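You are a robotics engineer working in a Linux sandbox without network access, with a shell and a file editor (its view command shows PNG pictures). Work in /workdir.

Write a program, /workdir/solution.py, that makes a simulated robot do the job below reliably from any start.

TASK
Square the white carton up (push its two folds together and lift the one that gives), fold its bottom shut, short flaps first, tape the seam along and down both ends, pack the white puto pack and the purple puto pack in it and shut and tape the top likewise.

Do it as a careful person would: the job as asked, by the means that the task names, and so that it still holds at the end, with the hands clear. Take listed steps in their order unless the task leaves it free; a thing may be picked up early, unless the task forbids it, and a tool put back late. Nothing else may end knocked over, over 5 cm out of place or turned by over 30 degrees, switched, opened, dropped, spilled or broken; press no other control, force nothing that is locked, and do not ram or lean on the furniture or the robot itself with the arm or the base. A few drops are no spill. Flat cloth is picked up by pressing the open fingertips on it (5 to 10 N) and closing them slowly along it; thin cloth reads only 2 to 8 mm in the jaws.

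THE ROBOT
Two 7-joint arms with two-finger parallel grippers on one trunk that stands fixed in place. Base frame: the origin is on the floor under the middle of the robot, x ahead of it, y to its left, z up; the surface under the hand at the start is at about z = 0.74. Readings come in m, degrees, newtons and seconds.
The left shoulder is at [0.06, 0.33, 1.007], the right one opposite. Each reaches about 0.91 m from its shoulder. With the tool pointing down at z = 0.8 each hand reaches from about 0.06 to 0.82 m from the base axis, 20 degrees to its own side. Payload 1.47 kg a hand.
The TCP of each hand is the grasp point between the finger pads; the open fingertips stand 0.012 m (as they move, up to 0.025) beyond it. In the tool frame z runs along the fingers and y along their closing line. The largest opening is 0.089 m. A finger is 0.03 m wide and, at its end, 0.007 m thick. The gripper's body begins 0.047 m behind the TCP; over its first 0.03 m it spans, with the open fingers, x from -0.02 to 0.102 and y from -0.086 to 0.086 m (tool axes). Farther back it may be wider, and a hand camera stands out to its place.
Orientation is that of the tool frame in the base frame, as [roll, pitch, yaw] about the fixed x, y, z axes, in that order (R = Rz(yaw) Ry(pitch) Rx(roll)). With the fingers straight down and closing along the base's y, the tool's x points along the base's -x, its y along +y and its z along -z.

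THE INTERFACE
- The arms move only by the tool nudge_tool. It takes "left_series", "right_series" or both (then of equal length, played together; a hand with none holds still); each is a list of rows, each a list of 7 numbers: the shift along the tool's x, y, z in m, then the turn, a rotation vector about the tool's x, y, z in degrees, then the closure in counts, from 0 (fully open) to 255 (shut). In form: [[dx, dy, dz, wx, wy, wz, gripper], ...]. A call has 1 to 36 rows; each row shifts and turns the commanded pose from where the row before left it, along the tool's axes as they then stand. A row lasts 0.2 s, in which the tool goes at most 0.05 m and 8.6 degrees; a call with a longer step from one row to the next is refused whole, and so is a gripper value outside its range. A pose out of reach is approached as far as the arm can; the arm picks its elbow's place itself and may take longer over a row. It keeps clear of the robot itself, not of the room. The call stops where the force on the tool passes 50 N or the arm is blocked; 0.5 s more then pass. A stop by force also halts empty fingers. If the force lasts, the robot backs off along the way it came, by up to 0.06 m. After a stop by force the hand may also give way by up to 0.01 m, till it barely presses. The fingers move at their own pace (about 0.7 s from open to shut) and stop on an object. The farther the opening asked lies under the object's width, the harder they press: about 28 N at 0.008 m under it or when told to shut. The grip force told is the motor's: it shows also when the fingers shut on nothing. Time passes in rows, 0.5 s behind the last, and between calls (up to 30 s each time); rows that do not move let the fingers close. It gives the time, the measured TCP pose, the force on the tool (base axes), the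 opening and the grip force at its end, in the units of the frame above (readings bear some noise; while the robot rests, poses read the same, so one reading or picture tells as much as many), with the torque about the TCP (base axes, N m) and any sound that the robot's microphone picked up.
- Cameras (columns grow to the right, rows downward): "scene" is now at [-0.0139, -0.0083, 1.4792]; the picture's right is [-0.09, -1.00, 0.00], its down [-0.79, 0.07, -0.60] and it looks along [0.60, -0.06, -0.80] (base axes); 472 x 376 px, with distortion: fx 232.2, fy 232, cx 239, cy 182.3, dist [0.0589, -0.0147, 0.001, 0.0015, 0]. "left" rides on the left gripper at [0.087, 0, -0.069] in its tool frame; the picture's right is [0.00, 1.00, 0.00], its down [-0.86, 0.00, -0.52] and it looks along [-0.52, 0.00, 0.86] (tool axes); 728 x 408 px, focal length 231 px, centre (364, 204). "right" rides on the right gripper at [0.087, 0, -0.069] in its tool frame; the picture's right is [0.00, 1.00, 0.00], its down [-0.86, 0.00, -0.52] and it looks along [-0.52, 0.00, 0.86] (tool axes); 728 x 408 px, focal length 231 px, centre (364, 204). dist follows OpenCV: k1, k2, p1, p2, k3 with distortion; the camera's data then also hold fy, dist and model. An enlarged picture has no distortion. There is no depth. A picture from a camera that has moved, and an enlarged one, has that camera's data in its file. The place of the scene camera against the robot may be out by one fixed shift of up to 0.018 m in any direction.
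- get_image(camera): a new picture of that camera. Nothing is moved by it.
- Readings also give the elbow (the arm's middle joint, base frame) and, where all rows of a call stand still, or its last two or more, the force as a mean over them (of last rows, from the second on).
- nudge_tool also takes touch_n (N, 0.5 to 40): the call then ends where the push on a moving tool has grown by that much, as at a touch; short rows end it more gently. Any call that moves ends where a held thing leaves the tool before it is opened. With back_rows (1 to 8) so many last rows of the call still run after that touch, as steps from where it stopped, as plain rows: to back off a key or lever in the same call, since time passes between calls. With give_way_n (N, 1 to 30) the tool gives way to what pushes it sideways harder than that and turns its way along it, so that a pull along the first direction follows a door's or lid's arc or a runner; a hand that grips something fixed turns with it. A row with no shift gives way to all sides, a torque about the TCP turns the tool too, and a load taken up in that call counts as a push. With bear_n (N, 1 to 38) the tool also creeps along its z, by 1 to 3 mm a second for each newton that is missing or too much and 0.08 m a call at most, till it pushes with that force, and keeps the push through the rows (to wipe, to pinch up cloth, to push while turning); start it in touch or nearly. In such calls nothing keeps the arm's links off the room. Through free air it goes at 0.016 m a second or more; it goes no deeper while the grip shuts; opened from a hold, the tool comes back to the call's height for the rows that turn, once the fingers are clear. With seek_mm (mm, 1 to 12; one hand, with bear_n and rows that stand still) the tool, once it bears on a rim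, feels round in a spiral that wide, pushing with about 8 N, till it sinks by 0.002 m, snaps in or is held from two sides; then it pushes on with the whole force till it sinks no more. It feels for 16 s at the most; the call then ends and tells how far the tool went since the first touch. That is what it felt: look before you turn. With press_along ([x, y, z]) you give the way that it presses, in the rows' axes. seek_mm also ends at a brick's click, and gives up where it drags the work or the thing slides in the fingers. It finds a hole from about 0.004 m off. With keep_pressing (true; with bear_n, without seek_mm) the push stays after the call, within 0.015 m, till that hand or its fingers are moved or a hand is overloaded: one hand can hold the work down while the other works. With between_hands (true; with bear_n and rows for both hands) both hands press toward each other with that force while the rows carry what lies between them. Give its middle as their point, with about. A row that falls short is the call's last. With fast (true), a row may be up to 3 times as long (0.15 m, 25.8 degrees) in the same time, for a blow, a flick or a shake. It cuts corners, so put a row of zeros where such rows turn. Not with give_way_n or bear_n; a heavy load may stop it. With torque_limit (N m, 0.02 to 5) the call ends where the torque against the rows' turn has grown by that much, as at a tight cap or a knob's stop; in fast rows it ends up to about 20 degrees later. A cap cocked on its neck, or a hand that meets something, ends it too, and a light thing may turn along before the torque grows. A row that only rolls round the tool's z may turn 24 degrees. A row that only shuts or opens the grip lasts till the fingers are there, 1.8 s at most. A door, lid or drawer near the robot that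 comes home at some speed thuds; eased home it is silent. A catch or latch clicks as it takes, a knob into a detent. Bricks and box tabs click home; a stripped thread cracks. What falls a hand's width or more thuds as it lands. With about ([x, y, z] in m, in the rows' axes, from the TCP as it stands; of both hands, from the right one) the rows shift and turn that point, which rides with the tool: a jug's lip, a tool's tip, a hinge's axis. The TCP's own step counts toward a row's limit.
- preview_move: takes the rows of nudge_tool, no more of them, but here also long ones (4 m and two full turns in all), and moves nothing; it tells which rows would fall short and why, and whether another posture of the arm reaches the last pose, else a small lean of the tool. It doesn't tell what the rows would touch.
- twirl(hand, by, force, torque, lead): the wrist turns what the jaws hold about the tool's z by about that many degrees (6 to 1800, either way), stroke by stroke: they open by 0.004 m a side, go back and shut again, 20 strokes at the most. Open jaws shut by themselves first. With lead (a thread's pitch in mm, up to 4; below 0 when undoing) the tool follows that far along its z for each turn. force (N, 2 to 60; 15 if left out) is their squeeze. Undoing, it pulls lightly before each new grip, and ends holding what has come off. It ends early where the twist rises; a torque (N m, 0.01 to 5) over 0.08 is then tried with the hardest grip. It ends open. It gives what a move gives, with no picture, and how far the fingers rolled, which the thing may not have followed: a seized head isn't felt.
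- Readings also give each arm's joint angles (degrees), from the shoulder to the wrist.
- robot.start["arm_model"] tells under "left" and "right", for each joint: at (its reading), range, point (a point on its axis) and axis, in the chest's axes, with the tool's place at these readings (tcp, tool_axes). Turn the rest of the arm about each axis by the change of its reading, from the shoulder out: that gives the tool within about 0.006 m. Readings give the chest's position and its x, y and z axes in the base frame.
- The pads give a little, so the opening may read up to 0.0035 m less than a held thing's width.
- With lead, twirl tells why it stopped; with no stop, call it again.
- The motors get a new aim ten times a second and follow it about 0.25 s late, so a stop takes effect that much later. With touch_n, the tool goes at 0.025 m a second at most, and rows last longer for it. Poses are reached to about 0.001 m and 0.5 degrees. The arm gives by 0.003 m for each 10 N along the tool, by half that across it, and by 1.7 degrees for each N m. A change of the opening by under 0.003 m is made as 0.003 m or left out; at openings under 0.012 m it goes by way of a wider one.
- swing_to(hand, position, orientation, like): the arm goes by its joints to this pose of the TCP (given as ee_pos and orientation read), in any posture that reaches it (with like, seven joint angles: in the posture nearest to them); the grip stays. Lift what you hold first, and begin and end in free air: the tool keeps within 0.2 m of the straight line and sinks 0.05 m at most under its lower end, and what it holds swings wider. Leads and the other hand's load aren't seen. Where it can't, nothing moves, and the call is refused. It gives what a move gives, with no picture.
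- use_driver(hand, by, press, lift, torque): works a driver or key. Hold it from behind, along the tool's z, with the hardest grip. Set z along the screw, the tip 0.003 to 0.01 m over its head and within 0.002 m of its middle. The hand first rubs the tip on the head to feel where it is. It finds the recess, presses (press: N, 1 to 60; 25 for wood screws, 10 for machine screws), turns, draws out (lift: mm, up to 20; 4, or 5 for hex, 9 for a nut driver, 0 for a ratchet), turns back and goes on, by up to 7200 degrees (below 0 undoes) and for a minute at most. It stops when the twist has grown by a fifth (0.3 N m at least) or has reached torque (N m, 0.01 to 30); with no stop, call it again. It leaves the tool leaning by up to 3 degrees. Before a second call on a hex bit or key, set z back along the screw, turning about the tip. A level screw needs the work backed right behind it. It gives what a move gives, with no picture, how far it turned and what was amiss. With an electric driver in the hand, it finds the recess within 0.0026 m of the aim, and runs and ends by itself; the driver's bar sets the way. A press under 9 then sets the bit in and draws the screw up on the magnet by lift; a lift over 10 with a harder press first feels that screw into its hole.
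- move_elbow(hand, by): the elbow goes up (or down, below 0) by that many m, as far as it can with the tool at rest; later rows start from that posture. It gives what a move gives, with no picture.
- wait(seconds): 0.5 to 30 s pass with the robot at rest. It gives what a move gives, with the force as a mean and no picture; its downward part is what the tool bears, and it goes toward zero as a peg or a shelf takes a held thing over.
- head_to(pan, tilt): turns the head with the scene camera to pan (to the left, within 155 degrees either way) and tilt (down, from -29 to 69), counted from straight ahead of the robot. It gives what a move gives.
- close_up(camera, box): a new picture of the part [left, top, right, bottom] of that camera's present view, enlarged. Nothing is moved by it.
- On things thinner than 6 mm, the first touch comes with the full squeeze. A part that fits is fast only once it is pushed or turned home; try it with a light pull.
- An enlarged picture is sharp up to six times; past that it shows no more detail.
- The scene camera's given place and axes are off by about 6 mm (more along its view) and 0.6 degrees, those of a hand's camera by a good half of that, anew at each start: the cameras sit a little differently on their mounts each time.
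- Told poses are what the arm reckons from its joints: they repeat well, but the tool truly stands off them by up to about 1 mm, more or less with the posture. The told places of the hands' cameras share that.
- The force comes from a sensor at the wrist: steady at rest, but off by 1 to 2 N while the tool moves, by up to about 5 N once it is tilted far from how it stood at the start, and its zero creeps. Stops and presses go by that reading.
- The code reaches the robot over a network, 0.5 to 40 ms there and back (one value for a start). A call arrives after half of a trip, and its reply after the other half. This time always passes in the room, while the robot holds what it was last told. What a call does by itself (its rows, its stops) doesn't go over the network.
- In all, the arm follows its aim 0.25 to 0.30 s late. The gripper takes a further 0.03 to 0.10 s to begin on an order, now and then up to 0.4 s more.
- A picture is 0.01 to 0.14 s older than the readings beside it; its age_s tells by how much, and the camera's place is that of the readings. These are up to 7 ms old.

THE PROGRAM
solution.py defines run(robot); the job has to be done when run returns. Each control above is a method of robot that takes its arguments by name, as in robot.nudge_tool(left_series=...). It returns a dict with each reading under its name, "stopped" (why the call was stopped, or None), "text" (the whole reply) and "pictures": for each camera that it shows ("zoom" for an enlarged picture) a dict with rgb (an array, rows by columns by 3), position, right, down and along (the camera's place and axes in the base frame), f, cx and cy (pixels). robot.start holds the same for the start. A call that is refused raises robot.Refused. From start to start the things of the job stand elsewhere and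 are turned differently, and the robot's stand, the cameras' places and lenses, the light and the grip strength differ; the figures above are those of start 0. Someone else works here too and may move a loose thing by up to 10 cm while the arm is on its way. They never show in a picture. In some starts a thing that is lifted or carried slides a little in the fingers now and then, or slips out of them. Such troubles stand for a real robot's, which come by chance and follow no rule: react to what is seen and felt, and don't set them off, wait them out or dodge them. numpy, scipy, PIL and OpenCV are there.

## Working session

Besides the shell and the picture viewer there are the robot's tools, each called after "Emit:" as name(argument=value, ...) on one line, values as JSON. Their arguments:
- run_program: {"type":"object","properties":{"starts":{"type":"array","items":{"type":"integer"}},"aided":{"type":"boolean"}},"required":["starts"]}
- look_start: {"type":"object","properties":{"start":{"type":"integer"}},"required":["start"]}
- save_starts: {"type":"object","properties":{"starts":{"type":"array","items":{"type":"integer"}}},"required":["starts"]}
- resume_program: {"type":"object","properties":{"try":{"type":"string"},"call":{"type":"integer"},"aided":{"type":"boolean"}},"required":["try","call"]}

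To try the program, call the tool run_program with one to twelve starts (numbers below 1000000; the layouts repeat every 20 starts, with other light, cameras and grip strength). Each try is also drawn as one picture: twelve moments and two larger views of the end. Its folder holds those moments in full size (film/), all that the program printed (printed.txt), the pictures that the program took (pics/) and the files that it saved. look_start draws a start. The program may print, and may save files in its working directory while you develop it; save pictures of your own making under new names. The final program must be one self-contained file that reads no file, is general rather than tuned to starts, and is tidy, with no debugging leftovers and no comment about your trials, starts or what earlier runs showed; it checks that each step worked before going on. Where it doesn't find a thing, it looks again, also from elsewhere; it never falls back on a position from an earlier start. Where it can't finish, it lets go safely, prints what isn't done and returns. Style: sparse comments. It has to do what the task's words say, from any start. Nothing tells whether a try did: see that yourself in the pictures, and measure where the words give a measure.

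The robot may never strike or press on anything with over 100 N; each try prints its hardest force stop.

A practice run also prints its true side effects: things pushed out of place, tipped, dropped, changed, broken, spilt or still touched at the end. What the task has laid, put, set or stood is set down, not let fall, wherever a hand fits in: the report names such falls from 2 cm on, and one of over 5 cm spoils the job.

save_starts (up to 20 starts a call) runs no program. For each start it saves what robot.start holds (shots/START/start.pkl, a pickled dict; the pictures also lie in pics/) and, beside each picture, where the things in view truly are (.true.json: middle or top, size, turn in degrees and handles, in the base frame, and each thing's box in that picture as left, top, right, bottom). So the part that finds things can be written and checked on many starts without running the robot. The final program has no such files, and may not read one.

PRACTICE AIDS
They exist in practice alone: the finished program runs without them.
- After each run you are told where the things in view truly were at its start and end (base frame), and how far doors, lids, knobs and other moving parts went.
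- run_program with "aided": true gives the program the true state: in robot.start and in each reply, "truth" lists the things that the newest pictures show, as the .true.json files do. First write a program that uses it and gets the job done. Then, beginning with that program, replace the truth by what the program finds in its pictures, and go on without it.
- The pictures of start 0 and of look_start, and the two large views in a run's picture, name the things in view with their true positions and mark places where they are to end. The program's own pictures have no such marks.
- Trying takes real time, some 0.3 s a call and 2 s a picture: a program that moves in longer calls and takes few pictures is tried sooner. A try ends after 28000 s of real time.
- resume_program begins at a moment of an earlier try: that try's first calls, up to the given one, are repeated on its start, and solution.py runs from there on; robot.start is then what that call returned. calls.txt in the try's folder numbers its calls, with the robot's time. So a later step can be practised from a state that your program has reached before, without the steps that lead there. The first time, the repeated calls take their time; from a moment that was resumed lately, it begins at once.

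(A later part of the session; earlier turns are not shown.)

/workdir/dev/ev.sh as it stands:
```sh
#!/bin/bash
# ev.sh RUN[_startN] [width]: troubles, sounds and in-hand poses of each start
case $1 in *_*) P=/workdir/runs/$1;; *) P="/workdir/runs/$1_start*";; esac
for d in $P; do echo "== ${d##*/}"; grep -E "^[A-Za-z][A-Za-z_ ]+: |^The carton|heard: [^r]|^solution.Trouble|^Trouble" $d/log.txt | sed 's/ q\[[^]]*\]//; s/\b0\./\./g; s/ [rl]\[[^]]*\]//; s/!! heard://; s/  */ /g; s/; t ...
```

Emit:
run_program(starts=[83,82,84,79,88,89])

```text
start 83: the program ran to its end; ended at 911 s after 515 calls; force stops 0; side effects: none; picture: runs/082_start83/film.png
truly, at the start (base frame, m): white carton middle [0.366, -0.015, 0.741], turned -90.0 degrees; white puto pack middle [0.424, 0.156, 0.762], turned 0.0 degrees; white carton inside top [0.321, -0.015, 0.818], turned -90.0 degrees; purple puto pack middle [0.381, 0.318, 0.762], turned 57.0 degrees; white carton back top flap middle [0.454, -0.165, 0.75], turned to 0.0 degrees (shut 90.0, open 0.0); white carton front top flap middle [0.454, -0.015, 0.741], turned to 0.0 degrees (shut 90.0, open 0.0); carton leaflet middle [0.735, -0.09, 0.873], turned -90.0 degrees; white carton left top flap middle [0.451, 0.02, 0.748], turned to 0.0 degrees (shut 90.0, open 0.0); white carton back wall middle [0.366, -0.165, 0.75], turned to 178.0 degrees (shut 90.0, open 0.0); white carton left wall middle [0.366, 0.02, 0.748], turned to 2.0 degrees (shut 90.0, open 0.0); white carton back bottom flap middle [0.278, -0.165, 0.75], turned to 0.0 degrees (shut 90.0, open 0.0); white carton front bottom flap middle [0.278, -0.015, 0.741], turned to 0.0 degrees (shut 90.0, open 0.0); white carton left bottom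 flap middle [0.281, 0.02, 0.748], turned to 0.0 degrees (shut 90.0, open 0.0); steamer cloth middle [0.722, 0.415, 0.767], its own corners [[0.644, 0.468, 0.743], [0.611, 0.364, 0.742], [0.756, 0.344, 0.74], [0.75, 0.553, 0.787]], 25% lying open; red tape gun middle [0.39, -0.416, 0.769], turned 10.0 degrees
truly, at the end (base frame, m): white carton middle [0.487, -0.16, 0.791], turned -90.0 degrees; white carton right top flap middle [0.411, -0.234, 0.838], turned to 89.9 degrees (shut 90.0, open 0.0); red tape gun middle [0.391, -0.414, 0.769], turned 8.0 degrees; white carton left top flap middle [0.41, -0.086, 0.838], turned to 89.9 degrees (shut 90.0, open 0.0); white carton right wall middle [0.411, -0.272, 0.791], turned to 90.1 degrees (shut 90.0, open 0.0); white carton left wall middle [0.41, -0.048, 0.791], turned to 90.1 degrees (shut 90.0, open 0.0); white carton back top flap middle [0.372, -0.16, 0.841], turned to 90.1 degrees (shut 90.0, open 0.0); white carton front top flap middle [0.449, -0.16, 0.841], turned to 90.2 degrees (shut 90.0, open 0.0); white carton back wall middle [0.334, -0.16, 0.791], turned to 89.9 degrees (shut 90.0, open 0.0)
truly, parts that move: white carton back top flap turns from 90 (shut) to 0 (open) degrees: 0 at the start, -2.5 to 90.3 on the way, 90.1 at the end; white carton front top flap turns from 90 (shut) to 0 (open) degrees: 0 at the start, -1.7 to 90.3 on the way, 90.2 at the end; white carton left top flap turns from 90 (shut) to 0 (open) degrees: 0 at the start, 0 to 115.1 on the way, 89.9 at the end; white carton back wall turns from 90 (shut) to 0 (open) degrees: 178 at the start, 45 to 178 on the way, 89.9 at the end; white carton left wall turns from 90 (shut) to 0 (open) degrees: 2 at the start, 2 to 135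 on the way, 90.1 at the end; white carton back bottom flap turns from 90 (shut) to 0 (open) degrees: 0 at the start, -1.2 to 90.3 on the way, 90 at the end; white carton front bottom flap turns from 90 (shut) to 0 (open) degrees: 0 at the start, 0 to 90.3 on the way, 90 at the end; white carton left bottom flap turns from 90 (shut) to 0 (open) degrees: 0 at the start, 0 to 124 on the way, 89.7 at the end

start 82: the program ran to its end; ended at 867 s after 494 calls; force stops 0; side effects: none; picture: runs/082_start82/film.png
truly, at the start (base frame, m): white carton middle [0.415, -0.239, 0.741], turned -117.0 degrees; white puto pack middle [0.467, -0.045, 0.762], turned -7.0 degrees; white carton inside top [0.375, -0.218, 0.818], turned -117.0 degrees; purple puto pack middle [0.381, 0.123, 0.762], turned 143.0 degrees; white carton back top flap middle [0.424, -0.412, 0.75], turned to 0.0 degrees (shut 90.0, open 0.0); red tape gun middle [0.48, -0.55, 0.769], turned 9.0 degrees; white carton back wall middle [0.346, -0.372, 0.75], turned to 178.0 degrees (shut 90.0, open 0.0); white carton front top flap middle [0.493, -0.279, 0.741], turned to 0.0 degrees (shut 90.0, open 0.0); white carton left top flap middle [0.506, -0.246, 0.748], turned to 0.0 degrees (shut 90.0, open 0.0); white carton left wall middle [0.431, -0.207, 0.748], turned to 2.0 degrees (shut 90.0, open 0.0); white carton back bottom flap middle [0.268, -0.331, 0.75], turned to 0.0 degrees (shut 90.0, open 0.0); carton leaflet middle [0.715, -0.232, 0.873], turned -88.0 degrees; white carton front bottom flap middle [0.337, -0.198, 0.741], turned to 0.0 degrees (shut 90.0, open 0.0); white carton left bottom flap middle [0.356, -0.169, 0.748], turned to 0.0 degrees (shut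 90.0, open 0.0); steamer cloth middle [0.772, 0.215, 0.767], its own corners [[0.695, 0.268, 0.743], [0.661, 0.163, 0.742], [0.806, 0.143, 0.74], [0.8, 0.353, 0.787]], 25% lying open
truly, at the end (base frame, m): white carton middle [0.488, -0.158, 0.791], turned -90.0 degrees; red tape gun middle [0.481, -0.555, 0.769], turned 8.0 degrees; white carton left top flap middle [0.411, -0.085, 0.838], turned to 89.9 degrees (shut 90.0, open 0.0); white carton left wall middle [0.411, -0.047, 0.791], turned to 89.9 degrees (shut 90.0, open 0.0); white carton back top flap middle [0.373, -0.159, 0.841], turned to 90.1 degrees (shut 90.0, open 0.0); white carton front top flap middle [0.45, -0.159, 0.841], turned to 90.3 degrees (shut 90.0, open 0.0); white carton right wall middle [0.412, -0.27, 0.791], turned to 89.9 degrees (shut 90.0, open 0.0); white carton right top flap middle [0.412, -0.232, 0.838], turned to 89.9 degrees (shut 90.0, open 0.0); white carton back wall middle [0.335, -0.159, 0.791], turned to 90.1 degrees (shut 90.0, open 0.0)
truly, parts that move: white carton back top flap turns from 90 (shut) to 0 (open) degrees: 0 at the start, -2.7 to 90.3 on the way, 90.1 at the end; white carton back wall turns from 90 (shut) to 0 (open) degrees: 178 at the start, 45.2 to 178 on the way, 90.1 at the end; white carton front top flap turns from 90 (shut) to 0 (open) degrees: 0 at the start, -1.8 to 90.3 on the way, 90.3 at the end; white carton left top flap turns from 90 (shut) to 0 (open) degrees: 0 at the start, 0 to 113.5 on the way, 89.9 at the end; white carton left wall turns from 90 (shut) to 0 (open) degrees: 2 at the start, 2 to 134.8 on the way, 89.9 at the end; white carton back bottom flap turns from 90 (shut) to 0 (open) degrees: 0 at the start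, 0 to 90.3 on the way, 90 at the end; white carton front bottom flap turns from 90 (shut) to 0 (open) degrees: 0 at the start, 0 to 90.3 on the way, 90 at the end; white carton left bottom flap turns from 90 (shut) to 0 (open) degrees: 0 at the start, 0 to 117.1 on the way, 89.7 at the end

start 84: the program ran to its end; ended at 847 s after 502 calls; force stops 0; side effects: none; picture: runs/082_start84/film.png
truly, at the start (base frame, m): white carton middle [0.501, -0.062, 0.741], turned -114.0 degrees; white puto pack middle [0.546, 0.198, 0.762], turned 14.0 degrees; white carton inside top [0.461, -0.044, 0.818], turned -114.0 degrees; purple puto pack middle [0.474, 0.312, 0.762], turned 10.0 degrees; white carton back wall middle [0.442, -0.2, 0.75], turned to 178.0 degrees (shut 90.0, open 0.0); white carton left wall middle [0.515, -0.03, 0.748], turned to 2.0 degrees (shut 90.0, open 0.0); white carton back bottom flap middle [0.361, -0.164, 0.75], turned to 0.0 degrees (shut 90.0, open 0.0); white carton front bottom flap middle [0.421, -0.027, 0.741], turned to 0.0 degrees (shut 90.0, open 0.0); white carton left bottom flap middle [0.438, 0.004, 0.748], turned to 0.0 degrees (shut 90.0, open 0.0); white carton back top flap middle [0.522, -0.235, 0.75], turned to 0.0 degrees (shut 90.0, open 0.0); white carton front top flap middle [0.582, -0.097, 0.741], turned to 0.0 degrees (shut 90.0, open 0.0); white carton left top flap middle [0.593, -0.064, 0.748], turned to 0.0 degrees (shut 90.0, open 0.0); steamer cloth middle [0.872, 0.415, 0.767], its own corners [[0.795, 0.468, 0.743], [0.761, 0.363, 0.742], [0.906, 0.343, 0.74], [0.9, 0.553, 0.787]], 25% lying open; red tape gun middle [0.54, -0.434, 0.769], turned 27.0 degrees
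truly, at the end (base frame, m): white carton middle [0.527, -0.16, 0.791], turned -90.0 degrees; red tape gun middle [0.541, -0.433, 0.769], turned 26.0 degrees; white carton right top flap middle [0.451, -0.233, 0.838], turned to 89.9 degrees (shut 90.0, open 0.0); white carton left top flap middle [0.45, -0.086, 0.838], turned to 89.9 degrees (shut 90.0, open 0.0); white carton right wall middle [0.45, -0.271, 0.791], turned to 89.9 degrees (shut 90.0, open 0.0); white carton left wall middle [0.45, -0.048, 0.791], turned to 89.9 degrees (shut 90.0, open 0.0); white carton front top flap middle [0.489, -0.16, 0.841], turned to 90.2 degrees (shut 90.0, open 0.0); white carton back top flap middle [0.412, -0.16, 0.841], turned to 90.1 degrees (shut 90.0, open 0.0); white carton back wall middle [0.374, -0.16, 0.791], turned to 90.1 degrees (shut 90.0, open 0.0)
truly, parts that move: white carton back wall turns from 90 (shut) to 0 (open) degrees: 178 at the start, 45 to 178 on the way, 90.1 at the end; white carton left wall turns from 90 (shut) to 0 (open) degrees: 2 at the start, 2 to 135 on the way, 89.9 at the end; white carton back bottom flap turns from 90 (shut) to 0 (open) degrees: 0 at the start, 0 to 90.3 on the way, 90 at the end; white carton front bottom flap turns from 90 (shut) to 0 (open) degrees: 0 at the start, 0 to 90.3 on the way, 90 at the end; white carton left bottom flap turns from 90 (shut) to 0 (open) degrees: 0 at the start, 0 to 114.3 on the way, 89.7 at the end; white carton back top flap turns from 90 (shut) to 0 (open) degrees: 0 at the start, -3.9 to 90.3 on the way, 90.1 at the end; white carton front top flap turns from 90 (shut) to 0 (open) degrees: 0 at the start, -2 to 90.3 on the way, 90.2 at the end; white carton left top flap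 turns from 90 (shut) to 0 (open) degrees: 0 at the start, 0 to 113.7 on the way, 89.9 at the end

start 79: the program ran to its end; ended at 1017 s after 605 calls; force stops 0; side effects: none; picture: runs/082_start79/film.png
truly, at the start (base frame, m): white carton middle [0.528, -0.107, 0.741], turned -118.0 degrees; white puto pack middle [0.598, 0.133, 0.762], turned 2.0 degrees; white carton inside top [0.488, -0.086, 0.818], turned -118.0 degrees; purple puto pack middle [0.534, 0.26, 0.762], turned 164.0 degrees; white carton front top flap middle [0.606, -0.147, 0.741], turned to 0.0 degrees (shut 90.0, open 0.0); white carton left top flap middle [0.619, -0.115, 0.748], turned to 0.0 degrees (shut 90.0, open 0.0); white carton back top flap middle [0.536, -0.28, 0.75], turned to 0.0 degrees (shut 90.0, open 0.0); white carton left wall middle [0.544, -0.075, 0.748], turned to 2.0 degrees (shut 90.0, open 0.0); white carton back wall middle [0.458, -0.239, 0.75], turned to 178.0 degrees (shut 90.0, open 0.0); white carton left bottom flap middle [0.469, -0.036, 0.748], turned to 0.0 degrees (shut 90.0, open 0.0); white carton front bottom flap middle [0.45, -0.066, 0.741], turned to 0.0 degrees (shut 90.0, open 0.0); white carton back bottom flap middle [0.38, -0.198, 0.75], turned to 0.0 degrees (shut 90.0, open 0.0); carton leaflet middle [0.923, -0.136, 0.873], turned -82.0 degrees; red tape gun middle [0.529, -0.493, 0.769], turned 16.0 degrees
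truly, at the end (base frame, m): white carton middle [0.552, -0.16, 0.791], turned -90.0 degrees; red tape gun middle [0.531, -0.492, 0.769], turned 15.0 degrees; white carton left top flap middle [0.475, -0.087, 0.838], turned to 89.9 degrees (shut 90.0, open 0.0); white carton left wall middle [0.475, -0.049, 0.791], turned to 89.9 degrees (shut 90.0, open 0.0); white carton right top flap middle [0.475, -0.234, 0.838], turned to 89.9 degrees (shut 90.0, open 0.0); white carton right wall middle [0.475, -0.272, 0.791], turned to 89.9 degrees (shut 90.0, open 0.0); white carton back top flap middle [0.436, -0.16, 0.841], turned to 90.1 degrees (shut 90.0, open 0.0); white carton front top flap middle [0.514, -0.16, 0.841], turned to 90.3 degrees (shut 90.0, open 0.0); white carton back wall middle [0.398, -0.16, 0.791], turned to 90.1 degrees (shut 90.0, open 0.0)
truly, parts that move: white carton front top flap turns from 90 (shut) to 0 (open) degrees: 0 at the start, -1.5 to 90.3 on the way, 90.3 at the end; white carton left top flap turns from 90 (shut) to 0 (open) degrees: 0 at the start, -0.7 to 111.3 on the way, 89.9 at the end; white carton back top flap turns from 90 (shut) to 0 (open) degrees: 0 at the start, -2.9 to 90.3 on the way, 90.1 at the end; white carton left wall turns from 90 (shut) to 0 (open) degrees: 2 at the start, 2 to 135 on the way, 89.9 at the end; white carton back wall turns from 90 (shut) to 0 (open) degrees: 178 at the start, 45 to 178 on the way, 90.1 at the end; white carton left bottom flap turns from 90 (shut) to 0 (open) degrees: 0 at the start, 0 to 116 on the way, 89.7 at the end; white carton front bottom flap turns from 90 (shut) to 0 (open) degrees: 0 at the start, 0 to 90.3 on the way, 90 at the end; white carton back bottom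 flap turns from 90 (shut) to 0 (open) degrees: 0 at the start, 0 to 90.3 on the way, 90 at the end

start 88: the program ran to its end; ended at 843 s after 499 calls; force stops 0; side effects: none; picture: runs/082_start88/film.png
truly, at the start (base frame, m): white carton middle [0.47, -0.127, 0.741], turned -65.0 degrees; white puto pack middle [0.543, 0.059, 0.762], turned -7.0 degrees; white carton inside top [0.429, -0.146, 0.818], turned -65.0 degrees; purple puto pack middle [0.456, 0.2, 0.762], turned 15.0 degrees; white carton left bottom flap middle [0.378, -0.131, 0.748], turned to 0.0 degrees (shut 90.0, open 0.0); white carton front bottom flap middle [0.39, -0.165, 0.741], turned to 0.0 degrees (shut 90.0, open 0.0); white carton left wall middle [0.455, -0.096, 0.748], turned to 2.0 degrees (shut 90.0, open 0.0); white carton back bottom flap middle [0.453, -0.3, 0.75], turned to 0.0 degrees (shut 90.0, open 0.0); white carton back wall middle [0.533, -0.263, 0.75], turned to 178.0 degrees (shut 90.0, open 0.0); white carton left top flap middle [0.532, -0.06, 0.748], turned to 0.0 degrees (shut 90.0, open 0.0); white carton front top flap middle [0.549, -0.09, 0.741], turned to 0.0 degrees (shut 90.0, open 0.0); white carton back top flap middle [0.613, -0.226, 0.75], turned to 0.0 degrees (shut 90.0, open 0.0); red tape gun middle [0.481, -0.487, 0.769], turned -3.0 degrees
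truly, at the end (base frame, m): white carton middle [0.561, -0.161, 0.791], turned -90.0 degrees; red tape gun middle [0.483, -0.487, 0.769], turned -3.0 degrees; white carton left top flap middle [0.484, -0.087, 0.838], turned to 90.0 degrees (shut 90.0, open 0.0); white carton left wall middle [0.484, -0.049, 0.791], turned to 89.9 degrees (shut 90.0, open 0.0); white carton right top flap middle [0.485, -0.235, 0.838], turned to 90.0 degrees (shut 90.0, open 0.0); white carton right wall middle [0.485, -0.273, 0.791], turned to 89.9 degrees (shut 90.0, open 0.0); white carton back top flap middle [0.446, -0.161, 0.841], turned to 90.1 degrees (shut 90.0, open 0.0); white carton front top flap middle [0.523, -0.161, 0.841], turned to 90.3 degrees (shut 90.0, open 0.0); white carton back wall middle [0.408, -0.161, 0.791], turned to 90.1 degrees (shut 90.0, open 0.0)
truly, parts that move: white carton left bottom flap turns from 90 (shut) to 0 (open) degrees: 0 at the start, 0 to 115.7 on the way, 89.7 at the end; white carton front bottom flap turns from 90 (shut) to 0 (open) degrees: 0 at the start, 0 to 90.3 on the way, 90 at the end; white carton left wall turns from 90 (shut) to 0 (open) degrees: 2 at the start, 2 to 134.9 on the way, 89.9 at the end; white carton back bottom flap turns from 90 (shut) to 0 (open) degrees: 0 at the start, 0 to 90.3 on the way, 90 at the end; white carton back wall turns from 90 (shut) to 0 (open) degrees: 178 at the start, 45.1 to 178 on the way, 90.1 at the end; white carton left top flap turns from 90 (shut) to 0 (open) degrees: 0 at the start, 0 to 113.5 on the way, 90 at the end; white carton front top flap turns from 90 (shut) to 0 (open) degrees: 0 at the start, -1.7 to 90.3 on the way, 90.3 at the end; white carton back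 top flap turns from 90 (shut) to 0 (open) degrees: 0 at the start, -3 to 90.3 on the way, 90.1 at the end

start 89: the program ran to its end; ended at 870 s after 502 calls; force stops 0; side effects: none; picture: runs/082_start89/film.png
truly, at the start (base frame, m): white carton middle [0.582, -0.169, 0.741], turned -84.0 degrees; white puto pack middle [0.572, 0.013, 0.762], turned -11.0 degrees; white carton inside top [0.537, -0.173, 0.818], turned -84.0 degrees; purple puto pack middle [0.514, 0.165, 0.762], turned 20.0 degrees; white carton back bottom flap middle [0.511, -0.327, 0.75], turned to 0.0 degrees (shut 90.0, open 0.0); white carton back wall middle [0.598, -0.318, 0.75], turned to 178.0 degrees (shut 90.0, open 0.0); white carton back top flap middle [0.686, -0.308, 0.75], turned to 0.0 degrees (shut 90.0, open 0.0); white carton front bottom flap middle [0.494, -0.178, 0.741], turned to 0.0 degrees (shut 90.0, open 0.0); red tape gun middle [0.618, -0.567, 0.769], turned -5.0 degrees; white carton left bottom flap middle [0.494, -0.143, 0.748], turned to 0.0 degrees (shut 90.0, open 0.0); white carton left wall middle [0.578, -0.134, 0.748], turned to 2.0 degrees (shut 90.0, open 0.0); white carton front top flap middle [0.669, -0.159, 0.741], turned to 0.0 degrees (shut 90.0, open 0.0); white carton left top flap middle [0.662, -0.124, 0.748], turned to 0.0 degrees (shut 90.0, open 0.0); carton leaflet middle [0.872, -0.221, 0.873], turned -99.0 degrees
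truly, at the end (base frame, m): white carton middle [0.579, -0.162, 0.791], turned -90.0 degrees; red tape gun middle [0.619, -0.566, 0.769], turned -6.0 degrees; white carton left top flap middle [0.503, -0.088, 0.838], turned to 90.0 degrees (shut 90.0, open 0.0); white carton left wall middle [0.503, -0.05, 0.791], turned to 89.9 degrees (shut 90.0, open 0.0); white carton back top flap middle [0.464, -0.161, 0.841], turned to 90.1 degrees (shut 90.0, open 0.0); white carton front top flap middle [0.541, -0.161, 0.841], turned to 90.3 degrees (shut 90.0, open 0.0); white carton back wall middle [0.426, -0.161, 0.791], turned to 90.1 degrees (shut 90.0, open 0.0); white carton right wall middle [0.502, -0.273, 0.791], turned to 89.9 degrees (shut 90.0, open 0.0); white carton right top flap middle [0.502, -0.235, 0.838], turned to 90.0 degrees (shut 90.0, open 0.0)
truly, parts that move: white carton back bottom flap turns from 90 (shut) to 0 (open) degrees: 0 at the start, 0 to 90.3 on the way, 90 at the end; white carton back wall turns from 90 (shut) to 0 (open) degrees: 178 at the start, 45.2 to 178 on the way, 90.1 at the end; white carton back top flap turns from 90 (shut) to 0 (open) degrees: 0 at the start, -2.7 to 90.3 on the way, 90.1 at the end; white carton front bottom flap turns from 90 (shut) to 0 (open) degrees: 0 at the start, 0 to 90.3 on the way, 90 at the end; white carton left bottom flap turns from 90 (shut) to 0 (open) degrees: 0 at the start, 0 to 115.1 on the way, 89.7 at the end; white carton left wall turns from 90 (shut) to 0 (open) degrees: 2 at the start, 2 to 134.8 on the way, 89.9 at the end; white carton front top flap turns from 90 (shut) to 0 (open) degrees: 0 at the start, -1.7 to 90.3 on the way, 90.3 at the end; white carton left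 top flap turns from 90 (shut) to 0 (open) degrees: 0 at the start, 0 to 115.2 on the way, 90 at the end
```

```bash
cd /workdir; dev/ev.sh 082 2>&1 | head -150
```

```text
== 082_start79
402 roll_down_and_cut:1378 F[.7 6 1 ] snap ;pack the white pack: the white pack caught on its way in;pack the white pack: (left hand): the held thing left the tool;881 roll_down_and_cut:1378 F[-.2 6.2 0 ] snap ;896 put_gun:1286 F[-.1 0 4.2] thud row 5 (right hand): the held thing left the tool ;tape the top: (right hand): the held thing left the tool;put the tape gun back: the right hand finds nothing to bear on;The carton is squared, packed, shut and taped.;
== 082_start82
427 roll_down_and_cut:1378 F[.7 5.8 -1.1] snap ;810 roll_down_and_cut:1378 F[-.4 5.6 -1.1] snap ;The carton is squared, packed, shut and taped.;
== 082_start83
fold the near bottom flap: a flap jams;464 roll_down_and_cut:1378 F[.8 5.6 1.3] snap ;854 roll_down_and_cut:1378 F[.5 5.6 2.3] snap ;The carton is squared, packed, shut and taped.;
== 082_start84
set the white pack aside: (left hand): the held thing left the tool;414 roll_down_and_cut:1378 F[.5 5.8 -.2] snap ;794 roll_down_and_cut:1378 F[.8 5.4 -.3] snap ;The carton is squared, packed, shut and taped.;
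== 082_start88
398 roll_down_and_cut:1378 F[1.4 4.7 0 ] snap ;415 put_gun:1286 F[0 .4 3.6] thud row 8 (right hand): the held thing left the tool ;tape the bottom: (right hand): the held thing left the tool;787 roll_down_and_cut:1378 F[.8 5.2 0 ] snap ;The carton is squared, packed, shut and taped.;
== 082_start89
438 roll_down_and_cut:1378 F[.1 4.9 -.3] snap ;815 roll_down_and_cut:1378 F[-.2 6.1 -.3] snap ;The carton is squared, packed, shut and taped.;
```

```bash
cd /workdir; wc -l dev/src/*.py solution.py
```

```text
   326 dev/src/a_motion.py
   219 dev/src/b_eyes.py
   164 dev/src/b_see.py
    74 dev/src/b_truth.py
   761 dev/src/c_job.py
    82 dev/src/d_log.py
  1555 solution.py
  3181 total
```

```bash
cd /workdir; ls runs/082_start79; cat runs/082_start79/printed.txt | tail -30; tail -70 runs/082_start79/log.txt | cut -c1-220
```

```text
calls.txt
film
film.png
log.txt
pics
printed.txt
solution.py
view001.pkl
view002.pkl
view003.pkl
view004.pkl
view005.pkl
view006.pkl
view007.pkl
view008.pkl
view009.pkl
view010.pkl
view011.pkl
view012.pkl
view013.pkl
view014.pkl
view015.pkl
view016.pkl
view017.pkl
view018.pkl
view019.pkl
view020.pkl
view021.pkl
view022.pkl
view023.pkl
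view024.pkl
view025.pkl
view026.pkl
view027.pkl
view028.pkl
view029.pkl
view030.pkl
view031.pkl
view032.pkl
view033.pkl
view034.pkl
view035.pkl
view036.pkl
view037.pkl
view038.pkl
view039.pkl
view040.pkl
view041.pkl
view042.pkl
view043.pkl
view044.pkl
view045.pkl
view046.pkl
view047.pkl
view048.pkl
view049.pkl
view050.pkl
view051.pkl
view052.pkl
view053.pkl
view054.pkl
view055.pkl
view056.pkl
view057.pkl
view058.pkl
view059.pkl
view060.pkl
view061.pkl
view062.pkl
view063.pkl
view064.pkl
view065.pkl
view066.pkl
view067.pkl
view068.pkl
view069.pkl
view070.pkl
view071.pkl
view072.pkl
view073.pkl
view074.pkl
view075.pkl
view076.pkl
view077.pkl
view078.pkl
view079.pkl
view080.pkl
view081.pkl
view082.pkl
view083.pkl
view084.pkl
view085.pkl
view086.pkl
view087.pkl
view088.pkl
view089.pkl
view090.pkl
view091.pkl
view092.pkl
view093.pkl
view094.pkl
view095.pkl
view096.pkl
view097.pkl
view098.pkl
view099.pkl
view100.pkl
view101.pkl
view102.pkl
view103.pkl
view104.pkl
view105.pkl
view106.pkl
view107.pkl
view108.pkl
view109.pkl
view110.pkl
view111.pkl
view112.pkl
view113.pkl
view114.pkl
view115.pkl
view116.pkl
view117.pkl
view118.pkl
view119.pkl
view120.pkl
view121.pkl
view122.pkl
view123.pkl
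view124.pkl
view125.pkl
view126.pkl
view127.pkl
view128.pkl
view129.pkl
view130.pkl
view131.pkl
view132.pkl
view133.pkl
view134.pkl
view135.pkl
view136.pkl
view137.pkl
view138.pkl
view139.pkl
view140.pkl
view141.pkl
view142.pkl
view143.pkl
view144.pkl
view145.pkl
view146.pkl
view147.pkl
view148.pkl
view149.pkl
view150.pkl
view151.pkl
view152.pkl
view153.pkl
view154.pkl
view155.pkl
view156.pkl
view157.pkl
view158.pkl
view159.pkl
view160.pkl
view161.pkl
view162.pkl
view163.pkl
view164.pkl
view165.pkl
view166.pkl
view167.pkl
view168.pkl
view169.pkl
view170.pkl
886 tape_second_end:1361 l[0.552 0.181 1.1 ] F[0 -0.6 0.6]  
888 tape_second_end:1362 r[0.473 -0.163 1.078] F[-1 0 0]  
891 put_gun:1282 r[0.501 -0.46 1.042] F[-0.3 0.5 0.3] q[ 34 -44 -52 147 -53 26 -164]  
894 put_gun:1283 SW r[0.499 -0.46 1.039] F[-0.2 -0.1 -0.3] q[-36 -28 15 146 58 30 -71]  
   V159 held_gun pitch -5.5 grip [-5. -3. -2.]
896 put_gun:1286 r[0.482 -0.53 0.948] F[-0.1 0 4.2] q[-33 -12 -0 145 72 33 -104] !! heard: thud row 5 (right hand): the held thing left the tool 
tape the top: stopped in row 5 (right hand): the held thing left the tool; the commanded pose is now the measured one
897 free_hand:1414 r[0.461 -0.534 0.968] F[-0.5 0.1 3.9]  
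898 free_hand:1415 r[0.461 -0.534 1.07 ] F[-0.4 0.1 3.9]  
903 look:787 SW l[0.474 0.104 1.08 ] F[-0.2 -1.2 0.2] q[11 -7 10 108 16 74 108]  
906 look:787 l[0.474 0.104 1.08 ] F[-0.2 -1.4 0.5] q[11 -7 10 108 16 74 108] r[0.475 -0.416 1.08 ] F[-0.1 -0.2 3.6] q[-64 -10 40 106 20 88 64]  
   V162 carton upright [ 0.475 -0.158] -0.3
   V162 taped True
912 find_gun:769 r[0.496 -0.5 1.06 ] F[-0.6 0.5 0.1] q[-48 -23 20 133 31 45 -46]  
   V163 thing tape gun on [ 0.593 -0.615] 6 s=0.51
917 find_gun:769 r[0.554 -0.567 1.061] F[0.4 -0.3 0.4] q[-50 -6 19 118 25 43 -45]  
   V164 thing tape gun on [ 0.595 -0.614] 5 s=0.48
923 drag_gun:1174 r[0.628 -0.628 1.062] F[-0.3 0.3 0 ] q[-35 24 21 77 -37 72 -103]  
932 drag_gun:1175 r[0.628 -0.629 0.882] F[0.6 -0.2 0.8] row 11 (right hand): touch 
933 drag_gun:1178 r[0.628 -0.629 0.881] F[-1.4 0.4 5.7] e[0 -0 4]  
934 drag_gun:1178 r[0.629 -0.629 0.881] F[-1.8 1.1 9.4] e[1 -0 7]  
934 drag_gun:1178 r[0.629 -0.629 0.881] F[-2.1 1.3 10.6] e[1 -1 8]  
936 drag_gun:1179 r[0.625 -0.603 0.873] F[0.1 -0.1 0 ]  
937 drag_gun:1178 r[0.626 -0.603 0.872] F[-1.8 1.1 4.4] e[1 -0 3]  
938 drag_gun:1178 r[0.625 -0.603 0.867] F[-1.5 1 3.4]  
939 drag_gun:1178 r[0.626 -0.602 0.866] F[-2.1 2.1 7 ] e[1 -0 5]  
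940 drag_gun:1178 r[0.626 -0.602 0.866] F[-3.5 3.1 9.9] e[1 -0 7]  
941 drag_gun:1178 r[0.627 -0.602 0.866] F[-4.1 3.4 11.3] e[1 0 8]  
943 drag_gun:1179 r[0.623 -0.578 0.857] F[0.4 -0.2 0.1] e[-0 -2 -1]  
944 drag_gun:1178 r[0.623 -0.577 0.853] F[0.3 -0.4 0.2] e[0 -2 -1]  
945 drag_gun:1178 r[0.623 -0.577 0.849] F[0.2 -0.3 0.2]  
946 drag_gun:1178 r[0.623 -0.578 0.846] F[0.2 -0.2 0 ] e[0 -2 -0]  
947 drag_gun:1178 r[0.623 -0.578 0.841] F[0.2 0 0.1] e[0 -2 -1]  
948 drag_gun:1178 r[0.623 -0.578 0.837] F[0.3 0 0.1] e[0 -2 -1]  
949 drag_gun:1178 r[0.623 -0.578 0.834] F[0.2 -0.1 0.2] e[0 -2 -0]  
950 drag_gun:1178 r[0.623 -0.578 0.829] F[0.4 -0.1 0.2] e[0 -2 -1]  
951 drag_gun:1178 r[0.623 -0.578 0.825] F[0.1 -0.1 0.1] e[0 -2 -1]  
952 drag_gun:1178 r[0.623 -0.578 0.821] F[0.3 -0.2 0.1] e[-0 -3 -1]  
953 drag_gun:1178 r[0.623 -0.578 0.819] F[-1.2 0.6 3.6] e[0 -3 1]  
put the tape gun back: the right hand finds nothing to bear on
954 free_hand:1414 r[0.622 -0.564 0.843] F[0.1 0.2 -0.1] e[0 -2 -1]  
956 free_hand:1415 r[0.621 -0.564 1.069] F[0.4 -0.2 -0.8]  
960 look:787 SW r[0.474 -0.418 1.079] F[0.6 -0.1 -0.7] q[-17 -7 -2 107 14 86 69]  
961 look:787 l[0.474 0.102 1.08 ] F[-0.1 0.4 -0.6] q[11 -6 10 108 16 74 108] r[0.474 -0.418 1.08 ] F[0.6 -0.1 -0.3] q[-17 -7 -2 107 14 86 69]  
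   V167 carton upright [ 0.474 -0.158] -0.2
965 find_gun:769 r[0.553 -0.568 1.061] F[-0.4 0 -0.3] q[-14 -6 -16 119 20 42 -42]  
   V168 thing tape gun right [ 0.597 -0.647] 3 s=0.57
971 drag_gun:1174 r[0.632 -0.651 1.062] F[0.2 0 0.7] q[ -8 29 -18 71 -18 71 -109]  
982 drag_gun:1175 r[0.633 -0.653 0.823] F[0 -0.1 0.5] row 24 (right hand): touch 
983 drag_gun:1178 r[0.632 -0.653 0.823] F[-2.5 1.6 5.8] e[-0 0 4]  
984 drag_gun:1178 r[0.633 -0.653 0.823] F[-3.9 2.4 10.1] e[0 0 7]  
984 drag_gun:1178 r[0.633 -0.653 0.823] F[-3.6 2.8 11.1] e[0 0 8]  
986 drag_gun:1179 r[0.634 -0.624 0.823] F[1.1 -3.5 9 ] e[1 -4 8]  
987 drag_gun:1178 r[0.634 -0.624 0.823] F[-0.6 -2.8 11.7] e[1 -4 9]  
989 drag_gun:1179 r[0.634 -0.591 0.823] F[0.7 -4 11 ] e[2 -4 9]  
991 drag_gun:1179 r[0.635 -0.558 0.823] F[0.9 -4.5 11.7] e[2 -4 9]  
993 drag_gun:1181 r[0.631 -0.553 1.058] F[-0.3 0 -0.7] e[-1 0 -2]  
997 find_gun:769 r[0.557 -0.547 1.059] F[-0.2 -0.2 -0.6] q[-7 -8 -20 121 17 39 -38]  
   V169 thing tape gun right [ 0.595 -0.546] 4 s=0.55
1001 slide_gun:1163 r[0.538 -0.568 1.019] F[0.4 0.2 0 ] q[-8 12 -20 95 4 74 -33]  
1003 grip_gun:1140 r[0.538 -0.569 0.819] F[0.3 -0.1 0.3]  
1006 grip_gun:1141 r[0.538 -0.568 0.769] F[-0.2 -0.1 0.2]  
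1007 grip_gun:1143 r[0.538 -0.568 0.769] F[0.6 0.1 0.2]  
1010 slide_gun:1165 r[0.483 -0.524 0.77 ] F[0.1 0 -0.3]  
1011 leave_gun:1151 r[0.484 -0.524 0.77 ] F[-0.3 0 -0.1]  
1012 leave_gun:1152 r[0.483 -0.524 0.83 ] F[0.1 0.3 0.1]  
1015 leave_gun:1153 r[0.483 -0.523 1.05 ] F[0.2 0.5 -0.2]  
1016 find_gun:769 r[0.495 -0.492 1.06 ] F[-0.3 0.1 0 ] q[-6 -24 -17 136 7 39 -27]  
   V170 thing tape gun right [ 0.535 -0.49 ] 15 s=0.52
The carton is squared, packed, shut and taped.
```

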